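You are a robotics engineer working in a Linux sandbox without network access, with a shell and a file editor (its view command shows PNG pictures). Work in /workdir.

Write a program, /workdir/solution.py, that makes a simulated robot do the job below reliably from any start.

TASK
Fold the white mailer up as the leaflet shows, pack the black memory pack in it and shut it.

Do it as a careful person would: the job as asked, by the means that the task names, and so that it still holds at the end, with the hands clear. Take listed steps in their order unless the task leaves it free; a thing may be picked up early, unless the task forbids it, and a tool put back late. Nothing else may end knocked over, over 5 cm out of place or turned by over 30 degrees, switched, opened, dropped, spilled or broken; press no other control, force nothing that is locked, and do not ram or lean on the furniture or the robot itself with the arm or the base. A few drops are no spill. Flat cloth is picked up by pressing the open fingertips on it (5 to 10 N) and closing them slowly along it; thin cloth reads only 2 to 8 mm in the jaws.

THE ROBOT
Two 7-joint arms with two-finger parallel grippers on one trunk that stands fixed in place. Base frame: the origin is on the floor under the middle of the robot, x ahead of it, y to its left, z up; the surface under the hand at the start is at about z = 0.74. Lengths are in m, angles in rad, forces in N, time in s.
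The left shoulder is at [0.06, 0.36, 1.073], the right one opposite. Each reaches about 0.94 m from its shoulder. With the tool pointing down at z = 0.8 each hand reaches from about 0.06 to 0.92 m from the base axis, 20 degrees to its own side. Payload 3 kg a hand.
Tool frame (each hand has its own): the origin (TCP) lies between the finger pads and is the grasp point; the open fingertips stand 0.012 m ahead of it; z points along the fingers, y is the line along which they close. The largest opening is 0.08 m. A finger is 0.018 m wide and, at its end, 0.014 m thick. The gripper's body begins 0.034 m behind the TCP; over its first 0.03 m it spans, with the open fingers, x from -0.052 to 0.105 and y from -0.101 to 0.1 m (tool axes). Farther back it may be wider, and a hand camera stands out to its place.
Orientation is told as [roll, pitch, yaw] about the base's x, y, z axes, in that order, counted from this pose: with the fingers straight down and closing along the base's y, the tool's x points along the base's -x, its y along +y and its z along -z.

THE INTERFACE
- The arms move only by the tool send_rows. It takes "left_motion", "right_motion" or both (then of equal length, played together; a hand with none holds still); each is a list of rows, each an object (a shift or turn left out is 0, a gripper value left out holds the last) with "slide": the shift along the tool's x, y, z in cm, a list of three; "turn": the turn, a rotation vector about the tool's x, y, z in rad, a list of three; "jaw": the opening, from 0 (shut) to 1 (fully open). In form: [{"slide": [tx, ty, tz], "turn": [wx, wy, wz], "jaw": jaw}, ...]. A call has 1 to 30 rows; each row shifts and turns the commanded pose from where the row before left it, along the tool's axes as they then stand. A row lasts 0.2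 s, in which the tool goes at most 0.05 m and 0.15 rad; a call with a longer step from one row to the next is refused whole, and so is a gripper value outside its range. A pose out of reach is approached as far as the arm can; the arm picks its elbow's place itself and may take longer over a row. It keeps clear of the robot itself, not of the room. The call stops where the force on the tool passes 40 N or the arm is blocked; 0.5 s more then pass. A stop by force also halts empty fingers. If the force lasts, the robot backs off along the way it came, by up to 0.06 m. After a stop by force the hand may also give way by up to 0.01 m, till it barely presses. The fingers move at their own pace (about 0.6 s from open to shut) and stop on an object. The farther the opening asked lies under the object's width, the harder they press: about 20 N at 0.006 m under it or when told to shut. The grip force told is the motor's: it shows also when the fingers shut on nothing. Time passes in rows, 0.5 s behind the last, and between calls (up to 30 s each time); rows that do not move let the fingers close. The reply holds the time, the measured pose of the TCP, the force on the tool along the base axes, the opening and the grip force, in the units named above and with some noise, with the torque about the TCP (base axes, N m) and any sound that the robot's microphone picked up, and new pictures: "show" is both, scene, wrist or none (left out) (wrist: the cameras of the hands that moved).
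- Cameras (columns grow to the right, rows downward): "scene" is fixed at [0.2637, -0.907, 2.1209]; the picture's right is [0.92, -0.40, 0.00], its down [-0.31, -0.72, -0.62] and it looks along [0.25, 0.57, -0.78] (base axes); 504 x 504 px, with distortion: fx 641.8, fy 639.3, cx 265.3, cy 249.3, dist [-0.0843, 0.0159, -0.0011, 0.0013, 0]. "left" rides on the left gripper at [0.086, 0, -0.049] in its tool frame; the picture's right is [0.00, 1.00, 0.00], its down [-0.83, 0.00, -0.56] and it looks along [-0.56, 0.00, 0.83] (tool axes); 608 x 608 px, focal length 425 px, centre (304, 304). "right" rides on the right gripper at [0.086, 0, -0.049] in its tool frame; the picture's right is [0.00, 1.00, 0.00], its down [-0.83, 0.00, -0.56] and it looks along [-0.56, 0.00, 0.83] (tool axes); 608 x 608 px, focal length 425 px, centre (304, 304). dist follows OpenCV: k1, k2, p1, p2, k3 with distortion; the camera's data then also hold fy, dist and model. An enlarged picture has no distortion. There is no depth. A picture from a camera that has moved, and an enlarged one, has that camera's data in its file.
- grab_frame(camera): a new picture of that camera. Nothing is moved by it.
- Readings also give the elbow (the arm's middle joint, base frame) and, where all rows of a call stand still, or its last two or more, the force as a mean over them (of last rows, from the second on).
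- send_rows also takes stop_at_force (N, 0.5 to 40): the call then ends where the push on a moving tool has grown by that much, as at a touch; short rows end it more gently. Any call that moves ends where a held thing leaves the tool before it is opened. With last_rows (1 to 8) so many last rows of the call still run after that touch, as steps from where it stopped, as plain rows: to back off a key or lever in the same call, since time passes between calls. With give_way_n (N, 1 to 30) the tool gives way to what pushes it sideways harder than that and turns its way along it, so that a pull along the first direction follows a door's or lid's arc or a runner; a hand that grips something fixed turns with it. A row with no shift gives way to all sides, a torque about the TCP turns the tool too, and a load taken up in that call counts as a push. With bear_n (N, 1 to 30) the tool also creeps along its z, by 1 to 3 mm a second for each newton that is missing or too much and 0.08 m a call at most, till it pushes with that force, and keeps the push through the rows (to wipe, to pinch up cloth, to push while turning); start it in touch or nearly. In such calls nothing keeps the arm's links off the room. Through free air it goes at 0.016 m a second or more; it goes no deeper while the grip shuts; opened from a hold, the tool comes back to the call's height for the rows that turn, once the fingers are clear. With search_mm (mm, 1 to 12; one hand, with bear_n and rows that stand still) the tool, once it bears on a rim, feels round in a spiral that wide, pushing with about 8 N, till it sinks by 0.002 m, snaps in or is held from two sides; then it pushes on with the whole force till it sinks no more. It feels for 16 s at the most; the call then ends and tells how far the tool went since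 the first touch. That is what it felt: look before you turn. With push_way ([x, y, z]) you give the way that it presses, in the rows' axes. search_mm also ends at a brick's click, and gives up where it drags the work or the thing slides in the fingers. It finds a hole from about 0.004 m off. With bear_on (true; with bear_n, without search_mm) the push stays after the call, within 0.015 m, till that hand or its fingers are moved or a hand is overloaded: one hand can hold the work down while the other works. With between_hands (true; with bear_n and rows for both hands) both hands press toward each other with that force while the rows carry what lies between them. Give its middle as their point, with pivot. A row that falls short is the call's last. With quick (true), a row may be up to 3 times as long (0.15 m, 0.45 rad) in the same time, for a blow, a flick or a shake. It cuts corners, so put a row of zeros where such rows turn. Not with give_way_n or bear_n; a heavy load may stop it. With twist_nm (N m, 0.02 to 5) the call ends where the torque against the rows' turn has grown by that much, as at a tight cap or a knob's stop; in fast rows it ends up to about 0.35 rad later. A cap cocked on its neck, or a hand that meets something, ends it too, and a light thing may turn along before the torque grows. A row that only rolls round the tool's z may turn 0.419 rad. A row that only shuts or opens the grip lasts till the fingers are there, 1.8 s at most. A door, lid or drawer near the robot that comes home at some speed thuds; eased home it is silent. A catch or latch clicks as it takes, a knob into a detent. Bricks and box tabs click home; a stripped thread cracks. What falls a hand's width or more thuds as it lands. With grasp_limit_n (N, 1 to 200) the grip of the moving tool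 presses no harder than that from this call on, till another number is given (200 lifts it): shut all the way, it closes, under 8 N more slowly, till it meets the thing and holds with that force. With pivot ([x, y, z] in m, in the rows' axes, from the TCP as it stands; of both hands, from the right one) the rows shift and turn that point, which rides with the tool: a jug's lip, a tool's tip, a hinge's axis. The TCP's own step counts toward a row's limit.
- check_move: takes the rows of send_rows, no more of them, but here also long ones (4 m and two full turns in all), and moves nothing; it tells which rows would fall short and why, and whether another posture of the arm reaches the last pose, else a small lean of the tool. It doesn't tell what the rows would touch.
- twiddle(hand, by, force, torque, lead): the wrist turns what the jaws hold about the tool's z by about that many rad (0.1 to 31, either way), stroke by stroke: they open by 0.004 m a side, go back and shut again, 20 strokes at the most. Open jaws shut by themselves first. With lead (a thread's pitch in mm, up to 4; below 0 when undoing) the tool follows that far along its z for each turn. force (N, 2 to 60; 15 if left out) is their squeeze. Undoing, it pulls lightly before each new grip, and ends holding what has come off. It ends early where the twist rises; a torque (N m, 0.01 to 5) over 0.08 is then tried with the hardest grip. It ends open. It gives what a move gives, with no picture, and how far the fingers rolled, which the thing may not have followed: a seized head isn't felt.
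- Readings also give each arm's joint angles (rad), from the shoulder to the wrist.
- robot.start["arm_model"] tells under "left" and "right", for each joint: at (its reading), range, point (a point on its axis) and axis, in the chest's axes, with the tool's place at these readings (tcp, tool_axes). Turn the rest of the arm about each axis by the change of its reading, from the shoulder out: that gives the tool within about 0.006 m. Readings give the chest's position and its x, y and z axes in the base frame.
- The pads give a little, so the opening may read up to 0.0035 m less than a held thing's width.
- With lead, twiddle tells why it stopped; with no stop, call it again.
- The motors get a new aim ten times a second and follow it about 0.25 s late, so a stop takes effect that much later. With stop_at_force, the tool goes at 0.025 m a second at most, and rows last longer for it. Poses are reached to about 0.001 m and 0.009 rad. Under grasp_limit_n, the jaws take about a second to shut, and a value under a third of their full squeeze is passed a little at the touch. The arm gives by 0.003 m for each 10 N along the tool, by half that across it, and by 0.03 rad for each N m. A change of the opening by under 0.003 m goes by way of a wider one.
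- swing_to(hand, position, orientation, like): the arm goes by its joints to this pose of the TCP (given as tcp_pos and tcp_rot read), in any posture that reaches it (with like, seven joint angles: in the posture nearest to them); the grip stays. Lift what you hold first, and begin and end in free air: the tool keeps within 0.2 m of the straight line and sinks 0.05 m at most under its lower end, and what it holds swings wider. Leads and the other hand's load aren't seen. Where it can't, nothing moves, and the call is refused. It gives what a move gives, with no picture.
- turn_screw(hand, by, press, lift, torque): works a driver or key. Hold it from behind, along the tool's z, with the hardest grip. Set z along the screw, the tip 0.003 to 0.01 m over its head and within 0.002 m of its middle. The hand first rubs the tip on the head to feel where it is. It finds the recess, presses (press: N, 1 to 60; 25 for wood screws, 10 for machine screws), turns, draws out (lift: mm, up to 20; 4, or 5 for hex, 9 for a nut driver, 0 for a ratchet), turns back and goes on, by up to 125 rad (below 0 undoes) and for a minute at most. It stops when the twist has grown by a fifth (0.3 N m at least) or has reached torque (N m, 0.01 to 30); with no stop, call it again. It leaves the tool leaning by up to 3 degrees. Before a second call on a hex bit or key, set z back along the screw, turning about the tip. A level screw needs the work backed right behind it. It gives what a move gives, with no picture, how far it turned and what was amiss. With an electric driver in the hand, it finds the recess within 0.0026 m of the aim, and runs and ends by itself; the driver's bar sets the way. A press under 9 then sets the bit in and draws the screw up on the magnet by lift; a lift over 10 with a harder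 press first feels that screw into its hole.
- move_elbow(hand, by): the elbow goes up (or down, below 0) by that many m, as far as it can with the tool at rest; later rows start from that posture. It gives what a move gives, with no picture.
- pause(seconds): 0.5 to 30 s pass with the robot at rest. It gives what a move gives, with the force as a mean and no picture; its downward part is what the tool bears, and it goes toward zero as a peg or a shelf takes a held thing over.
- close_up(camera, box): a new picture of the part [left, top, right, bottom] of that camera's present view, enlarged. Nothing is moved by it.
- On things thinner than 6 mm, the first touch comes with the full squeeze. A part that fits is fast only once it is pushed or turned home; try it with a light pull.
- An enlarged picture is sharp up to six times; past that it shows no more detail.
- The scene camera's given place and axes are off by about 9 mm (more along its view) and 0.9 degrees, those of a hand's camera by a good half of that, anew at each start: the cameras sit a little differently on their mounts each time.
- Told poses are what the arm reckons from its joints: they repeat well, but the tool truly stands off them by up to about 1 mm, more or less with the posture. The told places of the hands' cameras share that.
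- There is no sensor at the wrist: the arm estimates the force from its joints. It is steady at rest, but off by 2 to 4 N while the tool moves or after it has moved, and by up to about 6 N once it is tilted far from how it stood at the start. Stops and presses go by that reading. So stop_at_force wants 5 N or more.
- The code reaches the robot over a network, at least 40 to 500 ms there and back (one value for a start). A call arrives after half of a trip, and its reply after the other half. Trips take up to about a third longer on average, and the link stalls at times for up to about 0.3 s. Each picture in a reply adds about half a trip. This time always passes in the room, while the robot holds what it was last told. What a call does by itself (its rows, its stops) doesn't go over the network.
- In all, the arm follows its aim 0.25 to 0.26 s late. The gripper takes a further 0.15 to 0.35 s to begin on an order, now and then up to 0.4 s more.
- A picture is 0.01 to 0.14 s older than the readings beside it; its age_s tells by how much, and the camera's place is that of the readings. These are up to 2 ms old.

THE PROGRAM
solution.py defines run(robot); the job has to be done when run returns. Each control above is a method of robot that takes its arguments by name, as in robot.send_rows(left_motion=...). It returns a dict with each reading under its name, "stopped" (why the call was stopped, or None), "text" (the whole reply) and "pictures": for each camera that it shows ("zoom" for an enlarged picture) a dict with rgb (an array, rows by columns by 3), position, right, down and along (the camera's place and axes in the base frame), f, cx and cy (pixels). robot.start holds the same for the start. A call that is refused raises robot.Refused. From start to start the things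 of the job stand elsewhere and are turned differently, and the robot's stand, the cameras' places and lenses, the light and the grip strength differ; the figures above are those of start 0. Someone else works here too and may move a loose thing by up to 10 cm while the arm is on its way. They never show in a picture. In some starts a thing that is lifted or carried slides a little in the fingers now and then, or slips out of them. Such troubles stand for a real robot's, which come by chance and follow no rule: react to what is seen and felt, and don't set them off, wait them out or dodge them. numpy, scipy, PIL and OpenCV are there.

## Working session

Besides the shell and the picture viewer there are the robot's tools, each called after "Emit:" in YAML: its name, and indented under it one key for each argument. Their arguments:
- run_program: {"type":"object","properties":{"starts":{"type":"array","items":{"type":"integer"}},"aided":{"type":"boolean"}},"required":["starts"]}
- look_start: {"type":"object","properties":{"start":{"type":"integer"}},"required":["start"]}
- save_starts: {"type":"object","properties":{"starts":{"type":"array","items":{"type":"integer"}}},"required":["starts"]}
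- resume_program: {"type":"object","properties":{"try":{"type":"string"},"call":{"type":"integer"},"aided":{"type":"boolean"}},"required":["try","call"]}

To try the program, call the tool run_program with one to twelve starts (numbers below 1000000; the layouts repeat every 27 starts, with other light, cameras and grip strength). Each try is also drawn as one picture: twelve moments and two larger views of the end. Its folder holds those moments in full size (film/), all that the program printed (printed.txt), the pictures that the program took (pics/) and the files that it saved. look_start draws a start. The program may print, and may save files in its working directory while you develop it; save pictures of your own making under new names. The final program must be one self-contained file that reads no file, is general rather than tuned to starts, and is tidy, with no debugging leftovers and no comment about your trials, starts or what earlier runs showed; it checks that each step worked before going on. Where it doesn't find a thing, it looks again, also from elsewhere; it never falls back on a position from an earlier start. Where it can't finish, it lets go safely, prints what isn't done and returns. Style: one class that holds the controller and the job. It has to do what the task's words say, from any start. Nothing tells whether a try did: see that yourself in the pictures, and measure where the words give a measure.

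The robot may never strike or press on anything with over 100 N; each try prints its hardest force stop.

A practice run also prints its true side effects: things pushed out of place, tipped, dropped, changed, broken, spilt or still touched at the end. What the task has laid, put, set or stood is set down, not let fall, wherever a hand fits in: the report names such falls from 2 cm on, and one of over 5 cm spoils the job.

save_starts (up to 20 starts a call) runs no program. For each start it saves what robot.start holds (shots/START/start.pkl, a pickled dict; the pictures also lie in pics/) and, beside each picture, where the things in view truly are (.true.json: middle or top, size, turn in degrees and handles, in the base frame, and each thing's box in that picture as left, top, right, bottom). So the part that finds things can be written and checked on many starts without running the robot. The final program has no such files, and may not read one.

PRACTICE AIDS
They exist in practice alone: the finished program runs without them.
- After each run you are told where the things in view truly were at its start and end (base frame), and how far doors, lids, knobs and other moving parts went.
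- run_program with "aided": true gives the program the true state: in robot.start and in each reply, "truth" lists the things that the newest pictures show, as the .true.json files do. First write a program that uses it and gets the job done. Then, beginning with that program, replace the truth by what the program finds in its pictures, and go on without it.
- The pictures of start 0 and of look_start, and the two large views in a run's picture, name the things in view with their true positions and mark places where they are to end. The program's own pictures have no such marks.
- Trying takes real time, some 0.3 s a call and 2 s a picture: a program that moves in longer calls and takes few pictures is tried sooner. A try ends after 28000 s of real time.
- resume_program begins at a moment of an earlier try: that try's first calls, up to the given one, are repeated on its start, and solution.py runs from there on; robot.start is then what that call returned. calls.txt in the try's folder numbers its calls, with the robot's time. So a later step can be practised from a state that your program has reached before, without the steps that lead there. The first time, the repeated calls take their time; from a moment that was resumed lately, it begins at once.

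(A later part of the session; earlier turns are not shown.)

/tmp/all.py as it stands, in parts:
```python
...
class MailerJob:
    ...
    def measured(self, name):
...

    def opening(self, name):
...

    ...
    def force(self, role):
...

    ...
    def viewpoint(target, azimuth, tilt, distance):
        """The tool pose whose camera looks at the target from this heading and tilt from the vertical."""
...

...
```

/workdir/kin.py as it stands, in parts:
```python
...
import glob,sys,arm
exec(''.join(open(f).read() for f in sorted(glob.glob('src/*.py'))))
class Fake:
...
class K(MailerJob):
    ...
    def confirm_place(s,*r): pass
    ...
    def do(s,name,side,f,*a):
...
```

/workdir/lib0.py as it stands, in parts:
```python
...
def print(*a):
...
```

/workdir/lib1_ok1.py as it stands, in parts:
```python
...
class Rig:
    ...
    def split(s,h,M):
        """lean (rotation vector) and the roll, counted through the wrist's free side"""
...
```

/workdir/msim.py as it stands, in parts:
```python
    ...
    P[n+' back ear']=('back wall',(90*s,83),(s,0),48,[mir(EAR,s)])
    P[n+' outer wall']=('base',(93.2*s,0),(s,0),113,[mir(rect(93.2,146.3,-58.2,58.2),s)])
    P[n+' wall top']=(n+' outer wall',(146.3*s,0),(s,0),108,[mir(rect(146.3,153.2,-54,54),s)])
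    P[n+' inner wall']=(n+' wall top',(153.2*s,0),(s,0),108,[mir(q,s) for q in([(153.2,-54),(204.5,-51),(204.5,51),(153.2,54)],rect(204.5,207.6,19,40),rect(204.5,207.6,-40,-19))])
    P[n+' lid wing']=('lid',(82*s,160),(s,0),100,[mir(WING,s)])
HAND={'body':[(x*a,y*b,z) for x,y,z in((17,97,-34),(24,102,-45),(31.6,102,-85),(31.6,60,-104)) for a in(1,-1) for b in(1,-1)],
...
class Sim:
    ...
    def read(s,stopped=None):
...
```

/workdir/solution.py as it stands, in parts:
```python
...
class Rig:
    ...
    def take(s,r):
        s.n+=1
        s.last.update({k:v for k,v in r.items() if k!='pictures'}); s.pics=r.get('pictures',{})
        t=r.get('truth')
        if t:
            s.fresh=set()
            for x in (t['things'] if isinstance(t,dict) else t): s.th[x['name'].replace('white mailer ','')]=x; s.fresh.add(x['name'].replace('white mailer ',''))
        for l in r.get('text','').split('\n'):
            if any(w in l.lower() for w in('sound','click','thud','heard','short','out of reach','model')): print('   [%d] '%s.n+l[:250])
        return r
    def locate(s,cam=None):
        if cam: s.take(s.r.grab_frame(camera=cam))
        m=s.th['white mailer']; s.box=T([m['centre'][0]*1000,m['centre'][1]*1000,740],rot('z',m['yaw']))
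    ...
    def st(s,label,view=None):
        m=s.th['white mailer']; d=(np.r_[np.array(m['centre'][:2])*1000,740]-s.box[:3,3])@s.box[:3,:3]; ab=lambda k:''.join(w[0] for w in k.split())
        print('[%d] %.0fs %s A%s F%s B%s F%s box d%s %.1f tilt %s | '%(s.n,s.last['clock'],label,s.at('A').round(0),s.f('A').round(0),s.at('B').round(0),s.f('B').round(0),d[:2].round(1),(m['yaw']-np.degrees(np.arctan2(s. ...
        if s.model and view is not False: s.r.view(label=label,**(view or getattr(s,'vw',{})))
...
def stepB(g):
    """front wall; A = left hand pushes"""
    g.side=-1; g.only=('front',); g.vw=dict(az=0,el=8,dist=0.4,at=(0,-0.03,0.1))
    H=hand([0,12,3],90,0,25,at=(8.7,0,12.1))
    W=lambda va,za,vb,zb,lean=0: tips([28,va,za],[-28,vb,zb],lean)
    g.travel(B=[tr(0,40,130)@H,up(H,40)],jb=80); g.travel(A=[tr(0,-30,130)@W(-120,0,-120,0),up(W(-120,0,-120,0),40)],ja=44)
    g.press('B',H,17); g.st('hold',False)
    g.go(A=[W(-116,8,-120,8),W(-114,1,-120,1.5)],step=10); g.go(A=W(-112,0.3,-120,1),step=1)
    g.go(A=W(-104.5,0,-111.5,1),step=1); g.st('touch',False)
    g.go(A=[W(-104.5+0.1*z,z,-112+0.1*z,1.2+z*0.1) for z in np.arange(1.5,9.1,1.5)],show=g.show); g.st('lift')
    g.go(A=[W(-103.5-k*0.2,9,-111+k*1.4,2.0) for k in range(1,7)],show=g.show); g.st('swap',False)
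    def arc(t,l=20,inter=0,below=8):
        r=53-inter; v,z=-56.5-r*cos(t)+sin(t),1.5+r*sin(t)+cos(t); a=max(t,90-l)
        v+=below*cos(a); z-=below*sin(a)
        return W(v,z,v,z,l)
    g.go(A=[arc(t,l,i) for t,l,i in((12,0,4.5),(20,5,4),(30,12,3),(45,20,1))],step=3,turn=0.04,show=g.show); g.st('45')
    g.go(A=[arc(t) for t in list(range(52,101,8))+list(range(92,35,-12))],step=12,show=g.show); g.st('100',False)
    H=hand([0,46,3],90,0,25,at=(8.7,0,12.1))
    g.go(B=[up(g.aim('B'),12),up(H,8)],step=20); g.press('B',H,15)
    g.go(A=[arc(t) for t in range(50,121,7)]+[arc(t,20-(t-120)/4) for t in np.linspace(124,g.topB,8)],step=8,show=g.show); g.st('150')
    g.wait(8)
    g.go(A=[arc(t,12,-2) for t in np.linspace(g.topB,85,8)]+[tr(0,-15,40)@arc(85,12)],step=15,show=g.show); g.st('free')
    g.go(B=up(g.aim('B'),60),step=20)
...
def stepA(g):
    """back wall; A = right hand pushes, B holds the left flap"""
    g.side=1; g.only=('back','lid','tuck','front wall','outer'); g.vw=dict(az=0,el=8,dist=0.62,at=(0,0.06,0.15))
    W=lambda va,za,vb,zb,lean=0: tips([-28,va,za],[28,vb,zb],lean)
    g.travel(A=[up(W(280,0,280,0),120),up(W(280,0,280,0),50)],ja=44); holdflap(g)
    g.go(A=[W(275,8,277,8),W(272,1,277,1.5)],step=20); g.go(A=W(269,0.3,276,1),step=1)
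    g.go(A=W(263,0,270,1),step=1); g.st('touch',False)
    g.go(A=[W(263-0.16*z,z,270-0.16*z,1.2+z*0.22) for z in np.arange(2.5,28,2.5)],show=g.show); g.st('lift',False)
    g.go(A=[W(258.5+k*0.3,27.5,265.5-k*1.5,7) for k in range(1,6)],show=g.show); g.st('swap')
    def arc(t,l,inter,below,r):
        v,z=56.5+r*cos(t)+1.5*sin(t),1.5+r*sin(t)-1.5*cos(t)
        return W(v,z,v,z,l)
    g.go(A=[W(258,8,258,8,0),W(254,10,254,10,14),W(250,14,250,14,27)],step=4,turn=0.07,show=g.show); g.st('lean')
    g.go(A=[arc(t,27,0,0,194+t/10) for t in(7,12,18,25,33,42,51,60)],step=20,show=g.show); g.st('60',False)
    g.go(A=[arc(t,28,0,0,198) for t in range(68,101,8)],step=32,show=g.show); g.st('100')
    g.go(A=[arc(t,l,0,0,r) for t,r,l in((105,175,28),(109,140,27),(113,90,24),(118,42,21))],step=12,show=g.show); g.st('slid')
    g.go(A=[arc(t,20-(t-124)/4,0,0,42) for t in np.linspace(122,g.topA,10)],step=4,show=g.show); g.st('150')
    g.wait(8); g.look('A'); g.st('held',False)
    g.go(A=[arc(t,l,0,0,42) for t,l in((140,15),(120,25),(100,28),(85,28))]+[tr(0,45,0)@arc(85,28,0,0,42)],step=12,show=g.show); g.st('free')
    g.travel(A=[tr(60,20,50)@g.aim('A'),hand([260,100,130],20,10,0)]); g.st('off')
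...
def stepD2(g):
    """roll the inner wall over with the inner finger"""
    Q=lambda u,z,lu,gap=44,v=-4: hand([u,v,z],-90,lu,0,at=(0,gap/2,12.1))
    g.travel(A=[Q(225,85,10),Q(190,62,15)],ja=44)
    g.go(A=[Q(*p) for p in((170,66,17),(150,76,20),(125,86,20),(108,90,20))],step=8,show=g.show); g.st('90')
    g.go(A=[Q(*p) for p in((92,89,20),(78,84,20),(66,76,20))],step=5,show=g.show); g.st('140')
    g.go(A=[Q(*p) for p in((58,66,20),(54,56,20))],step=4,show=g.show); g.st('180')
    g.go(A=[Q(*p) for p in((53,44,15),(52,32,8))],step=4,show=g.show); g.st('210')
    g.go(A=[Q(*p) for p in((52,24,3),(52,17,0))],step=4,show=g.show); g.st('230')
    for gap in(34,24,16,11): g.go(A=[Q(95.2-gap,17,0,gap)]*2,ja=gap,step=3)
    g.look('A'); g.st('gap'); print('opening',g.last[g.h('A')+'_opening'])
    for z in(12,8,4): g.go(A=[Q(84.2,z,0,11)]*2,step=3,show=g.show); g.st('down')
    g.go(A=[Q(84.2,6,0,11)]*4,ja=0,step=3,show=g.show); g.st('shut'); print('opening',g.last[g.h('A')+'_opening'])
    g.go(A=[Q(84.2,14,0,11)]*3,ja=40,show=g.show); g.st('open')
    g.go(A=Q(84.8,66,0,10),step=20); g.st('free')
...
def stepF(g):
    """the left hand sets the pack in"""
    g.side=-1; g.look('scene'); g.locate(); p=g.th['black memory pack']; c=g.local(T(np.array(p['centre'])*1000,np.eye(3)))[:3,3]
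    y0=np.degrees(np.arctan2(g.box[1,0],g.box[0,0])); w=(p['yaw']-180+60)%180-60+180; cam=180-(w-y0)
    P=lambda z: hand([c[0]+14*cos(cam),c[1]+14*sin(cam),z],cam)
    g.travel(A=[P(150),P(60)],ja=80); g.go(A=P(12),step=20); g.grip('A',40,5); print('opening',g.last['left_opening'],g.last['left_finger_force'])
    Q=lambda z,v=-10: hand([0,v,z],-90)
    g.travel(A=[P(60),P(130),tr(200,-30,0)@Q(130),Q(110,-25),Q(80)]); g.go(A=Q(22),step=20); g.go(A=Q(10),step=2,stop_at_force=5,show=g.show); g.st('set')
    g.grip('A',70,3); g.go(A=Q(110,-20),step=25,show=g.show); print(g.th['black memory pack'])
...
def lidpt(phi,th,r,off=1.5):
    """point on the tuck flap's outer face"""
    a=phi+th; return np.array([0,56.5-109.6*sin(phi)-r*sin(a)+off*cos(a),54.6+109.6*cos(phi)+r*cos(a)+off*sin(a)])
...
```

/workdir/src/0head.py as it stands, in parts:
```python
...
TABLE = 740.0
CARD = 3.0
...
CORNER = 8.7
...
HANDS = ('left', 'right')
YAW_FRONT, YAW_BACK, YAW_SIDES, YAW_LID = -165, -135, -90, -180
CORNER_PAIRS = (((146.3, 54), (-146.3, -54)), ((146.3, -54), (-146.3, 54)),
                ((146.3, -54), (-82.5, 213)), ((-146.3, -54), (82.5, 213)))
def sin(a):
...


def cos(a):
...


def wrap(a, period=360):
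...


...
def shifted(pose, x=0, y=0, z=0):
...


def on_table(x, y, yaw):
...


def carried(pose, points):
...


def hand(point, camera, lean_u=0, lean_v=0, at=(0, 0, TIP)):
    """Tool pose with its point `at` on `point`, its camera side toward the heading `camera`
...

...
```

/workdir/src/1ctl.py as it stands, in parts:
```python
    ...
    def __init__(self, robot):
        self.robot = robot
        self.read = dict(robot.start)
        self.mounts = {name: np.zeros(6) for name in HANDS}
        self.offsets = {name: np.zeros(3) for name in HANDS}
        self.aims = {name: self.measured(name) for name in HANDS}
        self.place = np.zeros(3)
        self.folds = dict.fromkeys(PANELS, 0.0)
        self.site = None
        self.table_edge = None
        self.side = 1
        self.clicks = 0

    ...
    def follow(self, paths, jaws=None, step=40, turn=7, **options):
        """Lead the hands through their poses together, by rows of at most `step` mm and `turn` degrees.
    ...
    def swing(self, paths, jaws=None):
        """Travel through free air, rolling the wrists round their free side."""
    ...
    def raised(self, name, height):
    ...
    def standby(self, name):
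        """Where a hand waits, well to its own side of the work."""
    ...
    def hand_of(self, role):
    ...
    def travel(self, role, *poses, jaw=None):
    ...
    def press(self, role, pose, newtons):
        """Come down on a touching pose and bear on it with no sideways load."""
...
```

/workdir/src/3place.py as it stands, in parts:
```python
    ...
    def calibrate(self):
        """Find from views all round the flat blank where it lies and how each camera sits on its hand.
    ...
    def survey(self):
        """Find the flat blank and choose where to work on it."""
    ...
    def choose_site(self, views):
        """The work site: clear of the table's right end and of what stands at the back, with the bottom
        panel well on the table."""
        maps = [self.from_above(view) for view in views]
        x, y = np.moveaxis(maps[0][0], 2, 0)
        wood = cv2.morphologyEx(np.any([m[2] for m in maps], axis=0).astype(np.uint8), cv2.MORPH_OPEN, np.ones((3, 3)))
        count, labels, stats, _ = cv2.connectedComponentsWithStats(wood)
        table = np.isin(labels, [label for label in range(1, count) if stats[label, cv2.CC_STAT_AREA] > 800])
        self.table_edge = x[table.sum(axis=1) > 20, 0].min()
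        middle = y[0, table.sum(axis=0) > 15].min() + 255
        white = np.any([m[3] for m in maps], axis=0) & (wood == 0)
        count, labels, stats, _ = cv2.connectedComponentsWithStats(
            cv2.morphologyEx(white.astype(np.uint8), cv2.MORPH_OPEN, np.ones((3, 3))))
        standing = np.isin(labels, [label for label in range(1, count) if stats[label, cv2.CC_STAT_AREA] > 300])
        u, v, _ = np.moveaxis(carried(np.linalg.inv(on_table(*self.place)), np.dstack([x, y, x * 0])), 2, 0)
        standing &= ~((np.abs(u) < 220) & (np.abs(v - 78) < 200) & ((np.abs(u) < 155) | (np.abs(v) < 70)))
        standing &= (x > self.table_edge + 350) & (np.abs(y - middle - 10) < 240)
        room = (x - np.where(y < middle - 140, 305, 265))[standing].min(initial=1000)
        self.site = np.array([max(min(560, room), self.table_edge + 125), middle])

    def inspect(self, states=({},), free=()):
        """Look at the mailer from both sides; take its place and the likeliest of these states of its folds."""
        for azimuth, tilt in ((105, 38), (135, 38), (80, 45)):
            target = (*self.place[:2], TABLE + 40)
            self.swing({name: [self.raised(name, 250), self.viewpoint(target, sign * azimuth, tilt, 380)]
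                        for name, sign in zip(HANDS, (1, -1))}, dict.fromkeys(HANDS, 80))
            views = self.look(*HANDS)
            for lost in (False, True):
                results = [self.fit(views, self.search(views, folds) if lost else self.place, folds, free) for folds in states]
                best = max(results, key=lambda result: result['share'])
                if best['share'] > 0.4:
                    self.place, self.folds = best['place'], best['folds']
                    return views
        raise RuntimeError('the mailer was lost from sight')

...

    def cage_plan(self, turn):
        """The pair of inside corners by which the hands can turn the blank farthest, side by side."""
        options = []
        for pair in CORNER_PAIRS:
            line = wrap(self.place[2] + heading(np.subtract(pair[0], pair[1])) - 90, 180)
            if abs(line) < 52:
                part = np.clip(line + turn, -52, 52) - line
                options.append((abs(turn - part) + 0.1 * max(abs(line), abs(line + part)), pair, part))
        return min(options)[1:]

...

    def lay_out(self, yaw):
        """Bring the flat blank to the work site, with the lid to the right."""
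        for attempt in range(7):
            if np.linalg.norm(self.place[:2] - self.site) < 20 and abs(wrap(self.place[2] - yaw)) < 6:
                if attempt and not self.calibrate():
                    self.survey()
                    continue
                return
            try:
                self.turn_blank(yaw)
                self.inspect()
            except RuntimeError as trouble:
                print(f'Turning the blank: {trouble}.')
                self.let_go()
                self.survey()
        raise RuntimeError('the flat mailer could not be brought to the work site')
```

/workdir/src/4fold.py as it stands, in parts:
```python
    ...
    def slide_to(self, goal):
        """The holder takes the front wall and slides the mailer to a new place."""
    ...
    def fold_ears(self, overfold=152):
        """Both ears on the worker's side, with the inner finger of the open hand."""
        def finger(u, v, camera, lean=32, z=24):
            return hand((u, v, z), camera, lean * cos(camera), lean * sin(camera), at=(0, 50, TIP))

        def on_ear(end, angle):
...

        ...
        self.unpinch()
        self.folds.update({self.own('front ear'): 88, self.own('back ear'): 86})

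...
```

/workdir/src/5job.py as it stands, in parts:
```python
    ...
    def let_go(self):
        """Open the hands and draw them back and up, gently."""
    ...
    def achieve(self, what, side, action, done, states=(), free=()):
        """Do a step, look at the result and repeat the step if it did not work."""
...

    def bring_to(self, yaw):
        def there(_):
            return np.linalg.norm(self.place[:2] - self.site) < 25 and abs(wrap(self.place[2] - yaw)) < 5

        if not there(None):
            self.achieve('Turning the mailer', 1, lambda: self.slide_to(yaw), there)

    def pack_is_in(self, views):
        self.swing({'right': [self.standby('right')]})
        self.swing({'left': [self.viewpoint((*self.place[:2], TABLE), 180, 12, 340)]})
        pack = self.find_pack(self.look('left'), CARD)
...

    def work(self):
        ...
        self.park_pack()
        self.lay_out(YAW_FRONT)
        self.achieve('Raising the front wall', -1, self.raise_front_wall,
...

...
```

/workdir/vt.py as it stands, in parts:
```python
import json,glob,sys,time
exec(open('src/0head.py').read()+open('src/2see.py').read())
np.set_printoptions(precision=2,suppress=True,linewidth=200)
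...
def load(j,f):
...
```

```bash
cd /workdir; python3 - <<'E'
s=open('src/3place.py').read()
a=s.index("    def cage_plan"); b=s.index("    def lay_out")
s=s[:a]+'''    def cage_plan(self, goal):
        """The way of the blank toward the goal, as far as the hands can take it side by side,
        and the inside corner of its outline for each of them."""
        turn = wrap(goal[2] - self.place[2])
        share = np.linspace(0, 1, 41)[:, None]
        yaws = self.place[2] + turn * share
        to_middle = 78 * np.c_[-sin(yaws), cos(yaws)]
        middles = goal[:2] + to_middle[-1] * np.clip(1 - abs(turn) * (1 - share) / 40, 0, 1)
        middles += (self.place[:2] + to_middle[0] - middles[0]) * np.clip(1 - share * max(1, abs(turn) / 35), 0, 1)
        places = np.c_[middles - to_middle, yaws]
        options = []
        for pair in CORNER_PAIRS + tuple(pair[::-1] for pair in CORNER_PAIRS):
            left, right = (np.array([carried(on_table(*place), (*np.multiply(corner, 1.08), 0))[:2] for place in places])
                           for corner in pair)
            margin = np.min([780 - np.linalg.norm(left - (60, 360), axis=1), 780 - np.linalg.norm(right - (60, -360), axis=1),
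                             (left - right)[:, 1] - 180, left[:, 0] - 320, right[:, 0] - 320,
                             85 - np.abs(yaws[:, 0] - yaws[0])], axis=0)
            count = int(np.cumprod(margin >= 0).sum())
            if count > 2:
                options.append((count, margin[:count].min(), pair))
        if not options:
            return None, None
        count, _, pair = max(options)
        return places[:count], dict(zip(HANDS, pair))

    def turn_blank(self, places, corners):
        """Cage the blank between two shut fingertips and slide it through these places."""
        quarters = {name: round(wrap(camera - places[:, 2].mean()) / 90) for name, camera in zip(HANDS, (165, 195))}

        def fingers(stations, gap, z):
            paths = {}
            for name, (u, v) in corners.items():
                half = np.add((11.5, CORNER) if quarters[name] % 2 else (CORNER, 11.5), gap)
                pose = hand((u + np.sign(u) * half[0], v + np.sign(v) * half[1], z), 90 * quarters[name])
                overhang = min((on_table(*place) @ pose)[0, 3] for place in places) < self.table_edge
                paths[name] = [shifted(on_table(*place) @ pose, z=0.7 * overhang) for place in stations]
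            return paths

        self.side = 1
        self.swing({name: [self.raised(name, 220), shifted(path[0], z=110), path[0]]
                    for name, path in fingers(places[:1], 9, 70).items()}, dict.fromkeys(HANDS, 80))
        self.confirm_place('A', 'B')
        self.follow(fingers(places[:1], 9, 12), dict.fromkeys(HANDS, 0), step=12)
        self.follow(fingers(places[:1], 9, 0.8), step=4)
        self.follow(fingers(places[:1], 0.7, 0.8), step=3)
        self.follow(fingers(places, 0.7, 0.8), step=12, turn=4)
        self.place = places[-1]
        self.follow(fingers(places[-1:], 5, 2), step=3)
        self.follow(fingers(places[-1:], 5, 60), step=25)

    def drag_blank(self, goal):
        """Where no cage is in reach: drag the blank a little way under the nearer hand's fingertips."""
        self.side = 1 if self.place[1] < 0 else -1
        way = goal[:2] - self.place[:2]
        way *= min(1, 90 / max(np.linalg.norm(way), 1))
        touch = np.linalg.inv(on_table(*self.place)) @ hand((*self.place[:2], TABLE + CARD), 180)
        touch = np.diag([self.side, 1, 1, 1.0]) @ touch @ np.diag([1, self.side, 1, 1.0])
        self.swing({self.hand_of('B'): [self.raised(self.hand_of('B'), 250), self.standby(self.hand_of('B'))]})
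        self.travel('A', shifted(touch, z=120), shifted(touch, z=30), jaw=80)
        self.press('A', touch, 8)
        name = self.hand_of('A')
        self.follow({name: [shifted(self.aims[name], *way)]}, step=3)
        self.follow({name: [self.raised(name, 60)]}, step=20)

    def is_at(self, goal):
        return np.linalg.norm(self.place[:2] - goal[:2]) < 20 and abs(wrap(self.place[2] - goal[2])) < 5

    def lay_out(self):
        """Bring the flat blank to the work site, with the lid to the right."""
        goal = np.r_[self.site, YAW_FRONT]
        for attempt in range(9):
            if self.is_at(goal) and attempt and not self.calibrate():
                self.survey()
            if self.is_at(goal):
                return
            try:
                places, corners = self.cage_plan(goal)
                if corners:
                    self.turn_blank(places, corners)
                else:
                    self.drag_blank(goal)
                self.inspect()
            except RuntimeError as trouble:
                print(f'Turning the blank: {trouble}.')
                self.let_go()
                self.survey()
        raise RuntimeError('the flat mailer could not be brought to the work site')
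'''
s=s.replace('''        room = (x - np.where(y < middle - 140, 305, 265))[standing].min(initial=1000)
        self.site = np.array([max(min(560, room), self.table_edge + 125), middle])
''','''        self.site = np.array([max(min(550, x[standing].min(initial=1000) - 255), self.table_edge + 85), middle])
        self.lid_room = max(x[standing & (y < middle - 140)].min(initial=1000) - 305, self.table_edge + 85)
''')
s=s.replace("""            target = (*self.place[:2], TABLE + 40)
            self.swing({name: [self.raised(name, 250), self.viewpoint(target, sign * azimuth, tilt, 380)]""","""            target = (min(self.place[0], 570), max(self.place[1], -215), TABLE + 40)
            self.swing({name: [self.raised(name, 250), self.viewpoint(target, sign * azimuth, tilt, 380)]""")
open('src/3place.py','w').write(s)
s=open('src/1ctl.py').read().replace("        self.table_edge = None\n","        self.table_edge = None\n        self.lid_room = None\n"); open('src/1ctl.py','w').write(s)
s=open('src/5job.py').read()
a=s.index("    def bring_to"); b=s.index("    def pack_is_in")
s=s[:a]+'''    def bring_to(self, yaw):
        goal = np.r_[self.site, yaw]
        if yaw == YAW_BACK:
            goal[0] = min(goal[0], self.lid_room)
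        if yaw == YAW_LID:
            goal[0] = max(goal[0], self.table_edge + 105)
        if not self.is_at(goal):
            self.achieve('Turning the mailer', 1, lambda: self.slide_to(goal), lambda _: self.is_at(goal))

'''+s[b:]
s=s.replace("self.lay_out(YAW_FRONT)","self.lay_out()").replace("self.viewpoint((*self.place[:2], TABLE), 180, 12, 340)","self.viewpoint((*self.place[:2], TABLE), 150, 22, 340)")
open('src/5job.py','w').write(s)
s=open('src/0head.py').read().replace("= -165, -135","= -168, -135"); open('src/0head.py','w').write(s)
E
cat > /tmp/t.py <<'E'
exec(open('kin.py').read().split("if __name__")[0]); import json
for s in range(int(sys.argv[1]),27,2):
    d={}
    for f in glob.glob(f'shots/{s}/pics/*.true.json'):
        t=json.load(open(f)); t=t['things'] if isinstance(t,dict) else t
        for x in t: d[x['name']]=x
    e,ye={1:(325,-350),6:(425,-300),9:(375,-300),13:(475,-450),14:(475,-450),18:(325,-300),21:(325,-300),22:(375,-400),24:(375,-450)}.get(s) or (d['steel stick']['centre'][0]*1000-238,d['steel stick']['centre'][1]*1000-735)
    j=K(Fake()); m=d['white mailer']; j.place=np.r_[np.array(m['centre'][:2])*1000,m['yaw']]; j.table_edge=e; j.site=np.array([max(540,e+85),ye+255]); goal=np.r_[j.site,YAW_FRONT]; j.inspect()
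    print(s,j.place.round(),j.site.round(),end='')
    for k in range(5):
        if j.is_at(goal): break
        p,c=j.cage_plan(goal)
        if not c: print(' NONE',end=''); break
        j.do('%d'%p[-1,2],1,j.turn_blank,p,c)
    print()
E
(timeout 550 python3 /tmp/t.py 0 > /tmp/k1 2>&1 &  timeout 550 python3 /tmp/t.py 1 > /tmp/k2 2>&1; wait); cat /tmp/k1 /tmp/k2 | cut -c1-330
```

```text
0 [645.   3.  93.] [560. -44.] 177 192
2 [535. -92. -70.] [540. -44.] -153 -168
4 [509. -34. -86.] [540. -44.] -168
6 [ 616. -159. -119.] [540 -45] -168
8 [ 532.  -33. -176.] [540.   6.] -168
10 [576.  22. 162.] [540.   6.] 192
12 [ 472. -123. -100.] [540. -44.] -168
14 [ 628. -258.   46.] [ 560 -195] 100 185 192
16 [ 535. -226.  -69.] [ 540. -144.] -153 -168
18 [ 570.  -38. -143.] [540 -45] -168
20 [ 588. -134.  -28.] [ 540. -144.] -112{'x r turn_blan:676': 213, 'x r turn_blan:678': 208, 'x r turn_blan:679': 208, 'x r inspect:545': 210} -168
22 [ 597. -253. -150.] [ 540 -145] NONE
24 [ 499. -156. -122.] [ 540 -195] -168
26 [ 594. -120. -178.] [ 540. -194.] -168
1 [ 515. -163. -112.] [540 -95] -168
3 [ 609. -179.  151.] [ 540. -194.] 192
5 [ 472. -108. -170.] [ 540. -194.] -168
7 [ 499.  -76. -103.] [540. -44.] -168
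9 [ 583. -166.  -47.] [540 -45] -125{'x r turn_blan:676': 216, 'x r turn_blan:678': 215, 'x r turn_blan:679': 216, 'x r inspect:545': 209} -168
11 [ 524. -167.  160.] [ 540. -194.] 192
13 [ 637. -237. -163.] [ 560 -195] -168
15 [ 614. -210. -123.] [ 560. -194.] -164
17 [ 591. -177.  175.] [ 540. -144.] 192
19 [ 523. -202.  162.] [ 540. -194.] 192
21 [ 507. -101.  -91.] [540 -45] -168
23 [ 487.  -66. -118.] [540. -44.] -168
25 [ 500.  -90. -111.] [ 540. -144.] -168
```

```bash
cd /workdir; python3 - <<'E'
s=open('src/3place.py').read()
s=s.replace("""        quarters = {name: round(wrap(camera - places[:, 2].mean()) / 90) for name, camera in zip(HANDS, (165, 195))}
""","""        nearest = {name: min(carried(on_table(*place), (*corners[name], 0))[0] for place in places) for name in HANDS}
        quarters = {name: round(wrap(outward * (165 if nearest[name] > 430 else 95) - places[:, 2].mean()) / 90)
                    for name, outward in zip(HANDS, (1, -1))}
""").replace("""                overhang = min((on_table(*place) @ pose)[0, 3] for place in places) < self.table_edge
""","""                overhang = nearest[name] < self.table_edge + 15
""")
open('src/3place.py','w').write(s)
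E
cat > dev.py <<'E'

import traceback
np.set_printoptions(precision=1,suppress=True,linewidth=250)
LOG=open('log.txt','w')
def print(*a):
    LOG.write(' '.join(str(x) for x in a)+'\n'); LOG.flush()
TN={'front':'front wall','back':'back wall','lid':'lid','tuck':'tuck flap'}
for _m,_w in(('+','right'),('-','left')):
    for _a,_b in(('front ear','front ear'),('back ear','back ear'),('outer','outer wall'),('top','wall top'),('inner','inner wall'),('wing','lid wing')): TN[_a+_m]=_w+' '+_b
def _ab(k): return ''.join(w[0] for w in k[:-1].split())+k[-1] if k[-1] in '+-' else k
class Dev(MailerJob):
    def __init__(s,robot):
        s.th={}; s.fresh=set(); s.n=0; s.trace=True; super().__init__(robot); s.note(robot.start)
    def note(s,r):
        t=r.get('truth')
        if t:
            for x in (t['things'] if isinstance(t,dict) else t): k=x['name'].replace('white mailer ',''); s.th[k]=x; s.fresh.add(k)
    def call(s,c,**a):
        s.n+=1; r=super().call(c,**a); s.note(r)
        f=[f for f in traceback.extract_stack() if f.name not in('call','go','travel','follow','swing','grip','wait','press','look','<listcomp>')][-1]; where='%s:%d'%(f.name,f.lineno)
        for l in r['text'].split('\n'):
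            if any(w in l.lower() for w in('heard','out of reach','stopped')): print('   [%d] %s %s'%(s.n,where,l[:170]))
        if c!='grab_frame': TR.write('%d %.0f %s '%(s.n,r['clock'],where)+' '.join('%s%s F%s j%.0f'%(k,(np.linalg.inv(on_table(*s.place))@s.measured(s.hand_of(k))@[0,0,TIP,1])[:3]*[s.side,1,1],s.force(k).round(),s.opening(s.hand_of(k))) for k in 'AB')+'\n'); TR.flush()
        return r
    def true(s):
        if 'white mailer' not in s.fresh: return ''
        m=s.th['white mailer']; d=np.r_[s.place[:2]-np.array(m['centre'][:2])*1000,wrap(s.place[2]-m['yaw'])]
        o='err %s tilt %s | '%(d,m['tilt'])+' '.join('%s %.0f/%s'%(_ab(k),s.folds[k],'%.0f'%s.th[v]['now'] if v in s.fresh else '?') for k,v in TN.items() if (v in s.fresh and abs(s.th[v]['now']-s.folds[k])>1.5) or k in s.free); s.fresh=set(); return o
    free=()
    def fit(s,*a,**k):
        s.lastfit=r=super().fit(*a,**k); s.shares.append(round(r['share'],2)); return r
    shares=[]
    def inspect(s,states=({},),free=()):
        s.fresh=set(); s.shares=[]; s.free=free
        try: return super().inspect(states,free)
        finally:
            print('[%d] %.0fs %s'%(s.n,s.read['clock'],getattr(s,'what','')),s.place,s.shares,'clicks %d'%s.clicks,s.true() or ' '.join('%s %.0f'%(_ab(k),s.folds[k]) for k in free)); s.save()
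    def save(s):
        ST.write(repr(dict(n=s.n,place=s.place.tolist(),folds={k:float(v) for k,v in s.folds.items()},mounts={k:v.tolist() for k,v in s.mounts.items()},offsets={k:v.tolist() for k,v in s.offsets.items()},site=s.site.tolist(),table_edge=float(s.table_edge),lid_room=float(s.lid_room)))+'\n'); ST.flush()
    def load(s,d):
        for k,v in d.items(): setattr(s,k,{a:np.array(b) if isinstance(b,list) else b for a,b in v.items()} if isinstance(v,dict) else np.array(v) if isinstance(v,list) else v)
        s.aims={h:s.measured(h) for h in HANDS}
    def calibrate(s):
        s.shares=[]; s.free=(); ok=super().calibrate(); print('[%d] cal'%s.n,ok,s.shares,s.offsets['left'],s.true()); return ok
    def choose_site(s,v): super().choose_site(v); print('site',s.site,'edge',s.table_edge,'lid',s.lid_room)
    def confirm_place(s,*r):
        try: super().confirm_place(*r)
        finally: print('   confirm %.2f n%d'%(s.lastfit['share'],s.lastfit['points']),s.lastfit['place']-s.place)
    def find_pack(s,*a):
        p=super().find_pack(*a); t=s.th.get('black memory pack'); print('   [%d] pack'%s.n,p,'' if t is None or p is None else 'err %s'%np.r_[p[:2]-np.array(t['centre'][:2])*1000,wrap(p[2]-t['yaw'],180)]); return p
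    def achieve(s,what,*a,**k): s.what=what; return super().achieve(what,*a,**k)
TR=open('trace.txt','w'); ST=open('states.txt','w')
def run(robot):
    g=Dev(robot)
    try:
        BODY
    except Exception: print(traceback.format_exc()[-900:])
E
cat > mk.sh <<'E'
#!/bin/bash
# mk.sh [python statements with g=Dev(robot)] -> dev solution.py ; mk.sh final -> clean solution.py
cd /workdir
if [ "$1" = final ]; then cat src/*.py > solution.py; else
python3 - "$1" <<'P'
import sys,glob
b=sys.argv[1] or 'g.run()'
open('solution.py','w').write(''.join(open(f).read() for f in sorted(glob.glob('src/*.py')))+open('dev.py').read().replace('BODY',b.replace('\n','\n        ')))
P
fi
python3 -c "import ast;ast.parse(open('/workdir/solution.py').read())"
E
cat > last.sh <<'E'
#!/bin/bash
# last.sh [width] [run number]: logs of the last run
cd /workdir/runs; n=${2:-$(ls | tail -1 | cut -d_ -f1)}
for d in ${n}_*; do echo "== $d"; cut -c1-${1:-200} $d/log.txt; done
E
./mk.sh
```

```text
(no output)
```

Emit:
run_program:
  starts: [0,4,22,26]
  aided: true

```text
start 0: the program ran to its end; ended at 301 s after 163 calls; force stops 2, the hardest at 40 N; side effects: none; picture: runs/038_start0/film.png
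truly, at the start (base frame, m): white mailer middle [0.645, 0.003, 0.741], turned 93.0 degrees; black memory pack middle [0.607, 0.264, 0.753], turned 13.0 degrees; white mailer inside top [0.641, 0.003, 0.743], turned 93.0 degrees; white mailer left lid wing middle [0.485, -0.107, 0.741], turned to 0.0 degrees (shut 90.0, open 0.0); microswitch middle [0.595, 0.378, 0.745], turned -97.0 degrees; microswitch middle [0.646, 0.378, 0.745], turned -93.0 degrees; white mailer left back ear middle [0.569, -0.116, 0.741], turned to 0.0 degrees (shut 90.0, open 0.0); steel stick middle [0.713, 0.436, 0.784], turned -90.0 degrees; microswitch middle [0.594, 0.446, 0.745], turned -86.0 degrees; white dust washer middle [0.713, 0.362, 0.746], turned 90.0 degrees; microswitch middle [0.646, 0.446, 0.745], turned -81.0 degrees; white mailer lid middle [0.481, -0.005, 0.741], turned to -0.0 degrees (shut 90.0, open 0.0); white mailer back wall middle [0.562, -0.001, 0.741], turned to -0.0 degrees (shut 90.0, open 0.0); white mailer right inner wall middle [0.636, 0.182, 0.741], turned to 0.0 degrees (shut 90.0, open 0.0); white mailer left outer wall middle [0.651, -0.117, 0.741], turned to -0.0 degrees (shut 90.0, open 0.0); white mailer left wall top middle [0.653, -0.147, 0.741], turned to 0.0 degrees (shut 90.0, open 0.0)
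truly, at the end (base frame, m): white mailer middle [0.562, -0.07, 0.741], turned -168.0 degrees; black memory pack middle [0.607, 0.264, 0.753], turned 13.0 degrees; white mailer inside top [0.563, -0.074, 0.743], turned -168.0 degrees; white mailer right lid wing middle [0.498, -0.253, 0.742], turned to 0.0 degrees (shut 90.0, open 0.0); white mailer right back ear middle [0.467, -0.174, 0.742], turned to 0.0 degrees (shut 90.0, open 0.0); white mailer front wall middle [0.545, 0.011, 0.742], turned to 0.0 degrees (shut 90.0, open 0.0); white mailer lid middle [0.596, -0.231, 0.742], turned to -0.0 degrees (shut 90.0, open 0.0); white mailer back wall middle [0.579, -0.151, 0.742], turned to 0.0 degrees (shut 90.0, open 0.0); white mailer right front ear middle [0.433, -0.014, 0.742], turned to 0.1 degrees (shut 90.0, open 0.0); white mailer tuck flap middle [0.613, -0.307, 0.742], turned to 0.1 degrees (shut 90.0, open 0.0); white mailer right outer wall middle [0.445, -0.095, 0.742], turned to 0.1 degrees (shut 90.0, open 0.0); white mailer left front ear middle [0.657, 0.034, 0.742], turned to 0.1 degrees (shut 90.0, open 0.0); white mailer right wall top middle [0.415, -0.101, 0.742], turned to -0.0 degrees (shut 90.0, open 0.0); white mailer right inner wall middle [0.387, -0.108, 0.742], turned to 0.1 degrees (shut 90.0, open 0.0); white mailer left lid wing middle [0.696, -0.211, 0.742], turned to 0.1 degrees (shut 90.0, open 0.0); white mailer left back ear middle [0.691, -0.126, 0.742], turned to 0.1 degrees (shut 90.0, open 0.0)
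truly, parts that move: white mailer left lid wing turns from 90 (shut) to 0 (open) degrees: 0 at the start, 0 to 0.1 on the way, 0.1 at the end; white mailer left back ear turns from 90 (shut) to 0 (open) degrees: 0 at the start, 0 to 0.1 on the way, 0.1 at the end; white mailer lid turns from 90 (shut) to 0 (open) degrees: -0 at the start, -0.3 to 0.1 on the way, -0 at the end; white mailer back wall turns from 90 (shut) to 0 (open) degrees: -0 at the start, -0.1 to -0 on the way, 0 at the end; white mailer right inner wall turns from 90 (shut) to 0 (open) degrees: 0 at the start, 0 to 0.1 on the way, 0.1 at the end; white mailer left outer wall turns from 90 (shut) to 0 (open) degrees: -0 at the start, -0 to 0.1 on the way, 0.1 at the end; white mailer left wall top turns from 90 (shut) to 0 (open) degrees: 0 at the start, 0 to 0 on the way, -0 at the end; white mailer right back ear turns from 90 (shut) to 0 (open) degrees: 0 at the start, 0 to 0 on the way, 0 at the end

start 4: the program ran to its end; ended at 937 s after 515 calls; force stops 8, the hardest at 40 N; side effects: none; picture: runs/038_start4/film.png
truly, at the start (base frame, m): white mailer middle [0.509, -0.034, 0.741], turned -86.0 degrees; black memory pack middle [0.559, 0.238, 0.753], turned 174.0 degrees; white mailer inside top [0.513, -0.034, 0.743], turned -86.0 degrees; steel stick middle [0.563, 0.436, 0.784], turned -90.0 degrees; white dust washer middle [0.563, 0.362, 0.746], turned 90.0 degrees; red ball knob middle [0.639, 0.43, 0.758], turned 90.0 degrees; white mailer right outer wall middle [0.516, -0.154, 0.741], turned to -0.0 degrees (shut 90.0, open 0.0); pink stick holder middle [0.563, 0.436, 0.747], turned -90.0 degrees; microswitch middle [0.496, 0.378,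 0.745], turned -93.0 degrees; white mailer right wall top middle [0.518, -0.184, 0.741], turned to 0.0 degrees (shut 90.0, open 0.0); white mailer right back ear middle [0.598, -0.143, 0.741], turned to 0.0 degrees (shut 90.0, open 0.0); white mailer right inner wall middle [0.52, -0.213, 0.741], turned to 0.0 degrees (shut 90.0, open 0.0); white mailer right front ear middle [0.435, -0.154, 0.741], turned to -0.0 degrees (shut 90.0, open 0.0); microswitch middle [0.496, 0.446, 0.745], turned -81.0 degrees; white mailer back wall middle [0.592, -0.029, 0.741], turned to -0.0 degrees (shut 90.0, open 0.0); white mailer front wall middle [0.426, -0.039, 0.741], turned to 0.0 degrees (shut 90.0, open 0.0)
truly, at the end (base frame, m): white mailer middle [0.428, 0.037, 0.778], turned -150.0 degrees; black memory pack middle [0.621, 0.265, 0.753], turned 180.0 degrees; white mailer inside top [0.43, 0.034, 0.776], turned -150.0 degrees; white mailer left front ear middle [0.512, 0.122, 0.835], turned to -4.3 degrees (shut 90.0, open 0.0); white mailer front wall middle [0.414, 0.063, 0.835], turned to 84.0 degrees (shut 90.0, open 0.0); white mailer right front ear middle [0.313, 0.008, 0.836], turned to -6.6 degrees (shut 90.0, open 0.0); white mailer right lid wing middle [0.418, -0.146, 0.742], turned to 0.3 degrees (shut 90.0, open 0.0); white mailer left outer wall middle [0.532, 0.098, 0.778], turned to 0.1 degrees (shut 90.0, open 0.0); white mailer lid middle [0.505, -0.094, 0.742], turned to 0.4 degrees (shut 90.0, open 0.0); white mailer left wall top middle [0.558, 0.113, 0.778], turned to -0.4 degrees (shut 90.0, open 0.0); white mailer left inner wall middle [0.583, 0.128, 0.778], turned to 0.1 degrees (shut 90.0, open 0.0); white mailer right outer wall middle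 [0.325, -0.023, 0.778], turned to -0.1 degrees (shut 90.0, open 0.0); white mailer tuck flap middle [0.544, -0.161, 0.742], turned to 1.3 degrees (shut 90.0, open 0.0); white mailer right back ear middle [0.364, -0.08, 0.742], turned to 0.9 degrees (shut 90.0, open 0.0); white mailer back wall middle [0.464, -0.023, 0.742], turned to 38.7 degrees (shut 90.0, open 0.0); white mailer right wall top middle [0.299, -0.038, 0.778], turned to 0.1 degrees (shut 90.0, open 0.0)
truly, parts that move: white mailer right outer wall turns from 90 (shut) to 0 (open) degrees: -0 at the start, -0.1 to 0.9 on the way, -0.1 at the end; white mailer right wall top turns from 90 (shut) to 0 (open) degrees: 0 at the start, 0 to 0.1 on the way, 0.1 at the end; white mailer right back ear turns from 90 (shut) to 0 (open) degrees: 0 at the start, 0 to 1.1 on the way, 0.9 at the end; white mailer right inner wall turns from 90 (shut) to 0 (open) degrees: 0 at the start, 0 to 0.1 on the way, 0.1 at the end; white mailer right front ear turns from 90 (shut) to 0 (open) degrees: -0 at the start, -18.4 to 0.6 on the way, -6.6 at the end; white mailer back wall turns from 90 (shut) to 0 (open) degrees: -0 at the start, -0.4 to 86 on the way, 38.7 at the end; white mailer front wall turns from 90 (shut) to 0 (open) degrees: 0 at the start, -0.1 to 142.8 on the way, 84 at the end; white mailer left inner wall turns from 90 (shut) to 0 (open) degrees: 0 at the start, -0.9 to 2.2 on the way, 0.1 at the end

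start 22: the program ran to its end; ended at 323 s after 178 calls; force stops 2, the hardest at 40 N; side effects: none; picture: runs/038_start22/film.png
truly, at the start (base frame, m): white mailer middle [0.597, -0.253, 0.742], turned -150.0 degrees; black memory pack middle [0.535, 0.048, 0.753], turned -29.0 degrees; white mailer inside top [0.599, -0.256, 0.743], turned -150.0 degrees; white mailer right inner wall middle [0.442, -0.343, 0.742], turned to -0.0 degrees (shut 90.0, open 0.0); white mailer right wall top middle [0.467, -0.328, 0.742], turned to -0.0 degrees (shut 90.0, open 0.0); white mailer right outer wall middle [0.493, -0.313, 0.742], turned to -0.0 degrees (shut 90.0, open 0.0); white mailer right back ear middle [0.539, -0.381, 0.742], turned to -0.0 degrees (shut 90.0, open 0.0); white mailer right front ear middle [0.457, -0.24, 0.742], turned to -0.0 degrees (shut 90.0, open 0.0); white mailer left front ear middle [0.656, -0.125, 0.742], turned to -0.0 degrees (shut 90.0, open 0.0); grey cloth tray middle [0.44, -0.592, 0.753], turned -90.0 degrees; microswitch middle [0.546, 0.278, 0.745], turned -93.0 degrees; white mailer front wall middle [0.556, -0.181, 0.742], turned to 0.0 degrees (shut 90.0, open 0.0); white mailer right lid wing middle [0.592, -0.447, 0.742], turned to -0.0 degrees (shut 90.0, open 0.0); microswitch middle [0.495, 0.278, 0.745], turned -97.0 degrees; white dust washer middle [0.613, 0.262, 0.746], turned 90.0 degrees; white mailer back wall middle [0.639, -0.325, 0.742], turned to 0.1 degrees (shut 90.0, open 0.0)
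truly, at the end (base frame, m): white mailer middle [0.554, -0.168, 0.741], turned -168.0 degrees; black memory pack middle [0.623, 0.168, 0.753], turned -1.0 degrees; white mailer inside top [0.555, -0.172, 0.743], turned -168.0 degrees; white mailer right lid wing middle [0.49, -0.351, 0.742], turned to 0.0 degrees (shut 90.0, open 0.0); white mailer right back ear middle [0.459, -0.272, 0.742], turned to 0.1 degrees (shut 90.0, open 0.0); white mailer front wall middle [0.537, -0.088, 0.742], turned to 0.0 degrees (shut 90.0, open 0.0); white mailer lid middle [0.588, -0.329, 0.742], turned to -0.0 degrees (shut 90.0, open 0.0); white mailer back wall middle [0.571, -0.25, 0.742], turned to 0.0 degrees (shut 90.0, open 0.0); white mailer right front ear middle [0.425, -0.112, 0.742], turned to 0.0 degrees (shut 90.0, open 0.0); white mailer right outer wall middle [0.437, -0.193, 0.742], turned to 0.1 degrees (shut 90.0, open 0.0); white mailer tuck flap middle [0.604, -0.405, 0.742], turned to 0.0 degrees (shut 90.0, open 0.0); white mailer left front ear middle [0.649, -0.065, 0.742], turned to 0.0 degrees (shut 90.0, open 0.0); white mailer right wall top middle [0.408, -0.199, 0.742], turned to -0.0 degrees (shut 90.0, open 0.0); white mailer right inner wall middle [0.379, -0.206, 0.742], turned to -0.0 degrees (shut 90.0, open 0.0); white mailer left lid wing middle [0.688, -0.31, 0.742], turned to 0.0 degrees (shut 90.0, open 0.0); white mailer left back ear middle [0.683, -0.225, 0.742], turned to 0.0 degrees (shut 90.0, open 0.0)
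truly, parts that move: white mailer right inner wall turns from 90 (shut) to 0 (open) degrees: -0 at the start, -0 to -0 on the way, -0 at the end; white mailer right wall top turns from 90 (shut) to 0 (open) degrees: -0 at the start, -0 to -0 on the way, -0 at the end; white mailer right outer wall turns from 90 (shut) to 0 (open) degrees: -0 at the start, -0 to 0.3 on the way, 0.1 at the end; white mailer right back ear turns from 90 (shut) to 0 (open) degrees: -0 at the start, -0 to 0.1 on the way, 0.1 at the end; white mailer right front ear turns from 90 (shut) to 0 (open) degrees: -0 at the start, -0 to 0.1 on the way, 0 at the end; white mailer left front ear turns from 90 (shut) to 0 (open) degrees: -0 at the start, -0 to -0 on the way, 0 at the end; white mailer front wall turns from 90 (shut) to 0 (open) degrees: 0 at the start, 0 to 9.5 on the way, 0 at the end; white mailer right lid wing turns from 90 (shut) to 0 (open) degrees: -0 at the start, -0 to 0.1 on the way, 0 at the end

start 26: the program ran to its end; ended at 306 s after 142 calls; force stops 2, the hardest at 40 N; side effects: none; picture: runs/038_start26/film.png
truly, at the start (base frame, m): white mailer middle [0.594, -0.12, 0.741], turned -178.0 degrees; black memory pack middle [0.563, 0.139, 0.753], turned 50.0 degrees; white mailer inside top [0.594, -0.124, 0.743], turned -178.0 degrees; microswitch middle [0.545, 0.227, 0.745], turned -97.0 degrees; white mailer right back ear middle [0.482, -0.206, 0.741], turned to 0.0 degrees (shut 90.0, open 0.0); microswitch middle [0.596, 0.227, 0.745], turned -93.0 degrees; white mailer right lid wing middle [0.499, -0.289, 0.741], turned to 0.0 degrees (shut 90.0, open 0.0); microswitch middle [0.544, 0.296, 0.745], turned -86.0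 degrees; white mailer back wall middle [0.597, -0.203, 0.741], turned to -0.0 degrees (shut 90.0, open 0.0); white mailer lid middle [0.6, -0.284, 0.741], turned to -0.0 degrees (shut 90.0, open 0.0); white mailer right outer wall middle [0.474, -0.124, 0.741], turned to -0.0 degrees (shut 90.0, open 0.0); microswitch middle [0.596, 0.296, 0.745], turned -81.0 degrees; steel stick middle [0.663, 0.286, 0.784], turned -90.0 degrees; white mailer right wall top middle [0.444, -0.126, 0.741], turned to -0.0 degrees (shut 90.0, open 0.0); white dust washer middle [0.663, 0.212, 0.746], turned 90.0 degrees; white mailer right inner wall middle [0.415, -0.127, 0.741], turned to -0.0 degrees (shut 90.0, open 0.0)
truly, at the end (base frame, m): white mailer middle [0.556, -0.219, 0.741], turned -169.0 degrees; black memory pack middle [0.563, 0.139, 0.753], turned 50.0 degrees; white mailer inside top [0.556, -0.223, 0.743], turned -169.0 degrees; white mailer right lid wing middle [0.487, -0.401, 0.742], turned to 0.0 degrees (shut 90.0, open 0.0); white mailer front wall middle [0.54, -0.138, 0.742], turned to 0.0 degrees (shut 90.0, open 0.0); white mailer right back ear middle [0.458, -0.321, 0.742], turned to 0.0 degrees (shut 90.0, open 0.0); white mailer lid middle [0.586, -0.381, 0.742], turned to -0.0 degrees (shut 90.0, open 0.0); white mailer back wall middle [0.571, -0.301, 0.742], turned to 0.0 degrees (shut 90.0, open 0.0); white mailer right front ear middle [0.428, -0.16, 0.742], turned to 0.0 degrees (shut 90.0, open 0.0); white mailer tuck flap middle [0.6, -0.457, 0.742], turned to 0.0 degrees (shut 90.0, open 0.0); white mailer right outer wall middle [0.438, -0.241, 0.742], turned to 0.3 degrees (shut 90.0, open 0.0); white mailer left front ear middle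 [0.653, -0.118, 0.742], turned to 0.2 degrees (shut 90.0, open 0.0); white mailer right wall top middle [0.408, -0.247, 0.742], turned to -0.2 degrees (shut 90.0, open 0.0); white mailer right inner wall middle [0.379, -0.252, 0.742], turned to 0.1 degrees (shut 90.0, open 0.0); white mailer left lid wing middle [0.686, -0.364, 0.742], turned to 0.1 degrees (shut 90.0, open 0.0); white mailer left back ear middle [0.683, -0.279, 0.742], turned to 0.1 degrees (shut 90.0, open 0.0)
truly, parts that move: white mailer right back ear turns from 90 (shut) to 0 (open) degrees: 0 at the start, 0 to 0 on the way, 0 at the end; white mailer right lid wing turns from 90 (shut) to 0 (open) degrees: 0 at the start, 0 to 0 on the way, 0 at the end; white mailer back wall turns from 90 (shut) to 0 (open) degrees: -0 at the start, -0.1 to -0 on the way, 0 at the end; white mailer lid turns from 90 (shut) to 0 (open) degrees: -0 at the start, -0 to -0 on the way, -0 at the end; white mailer right outer wall turns from 90 (shut) to 0 (open) degrees: -0 at the start, -0 to 0.4 on the way, 0.3 at the end; white mailer right wall top turns from 90 (shut) to 0 (open) degrees: -0 at the start, -0.3 to -0 on the way, -0.2 at the end; white mailer right inner wall turns from 90 (shut) to 0 (open) degrees: -0 at the start, -0 to 0.1 on the way, 0.1 at the end; white mailer tuck flap turns from 90 (shut) to 0 (open) degrees: -0 at the start, -0 to -0 on the way, 0 at the end
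```

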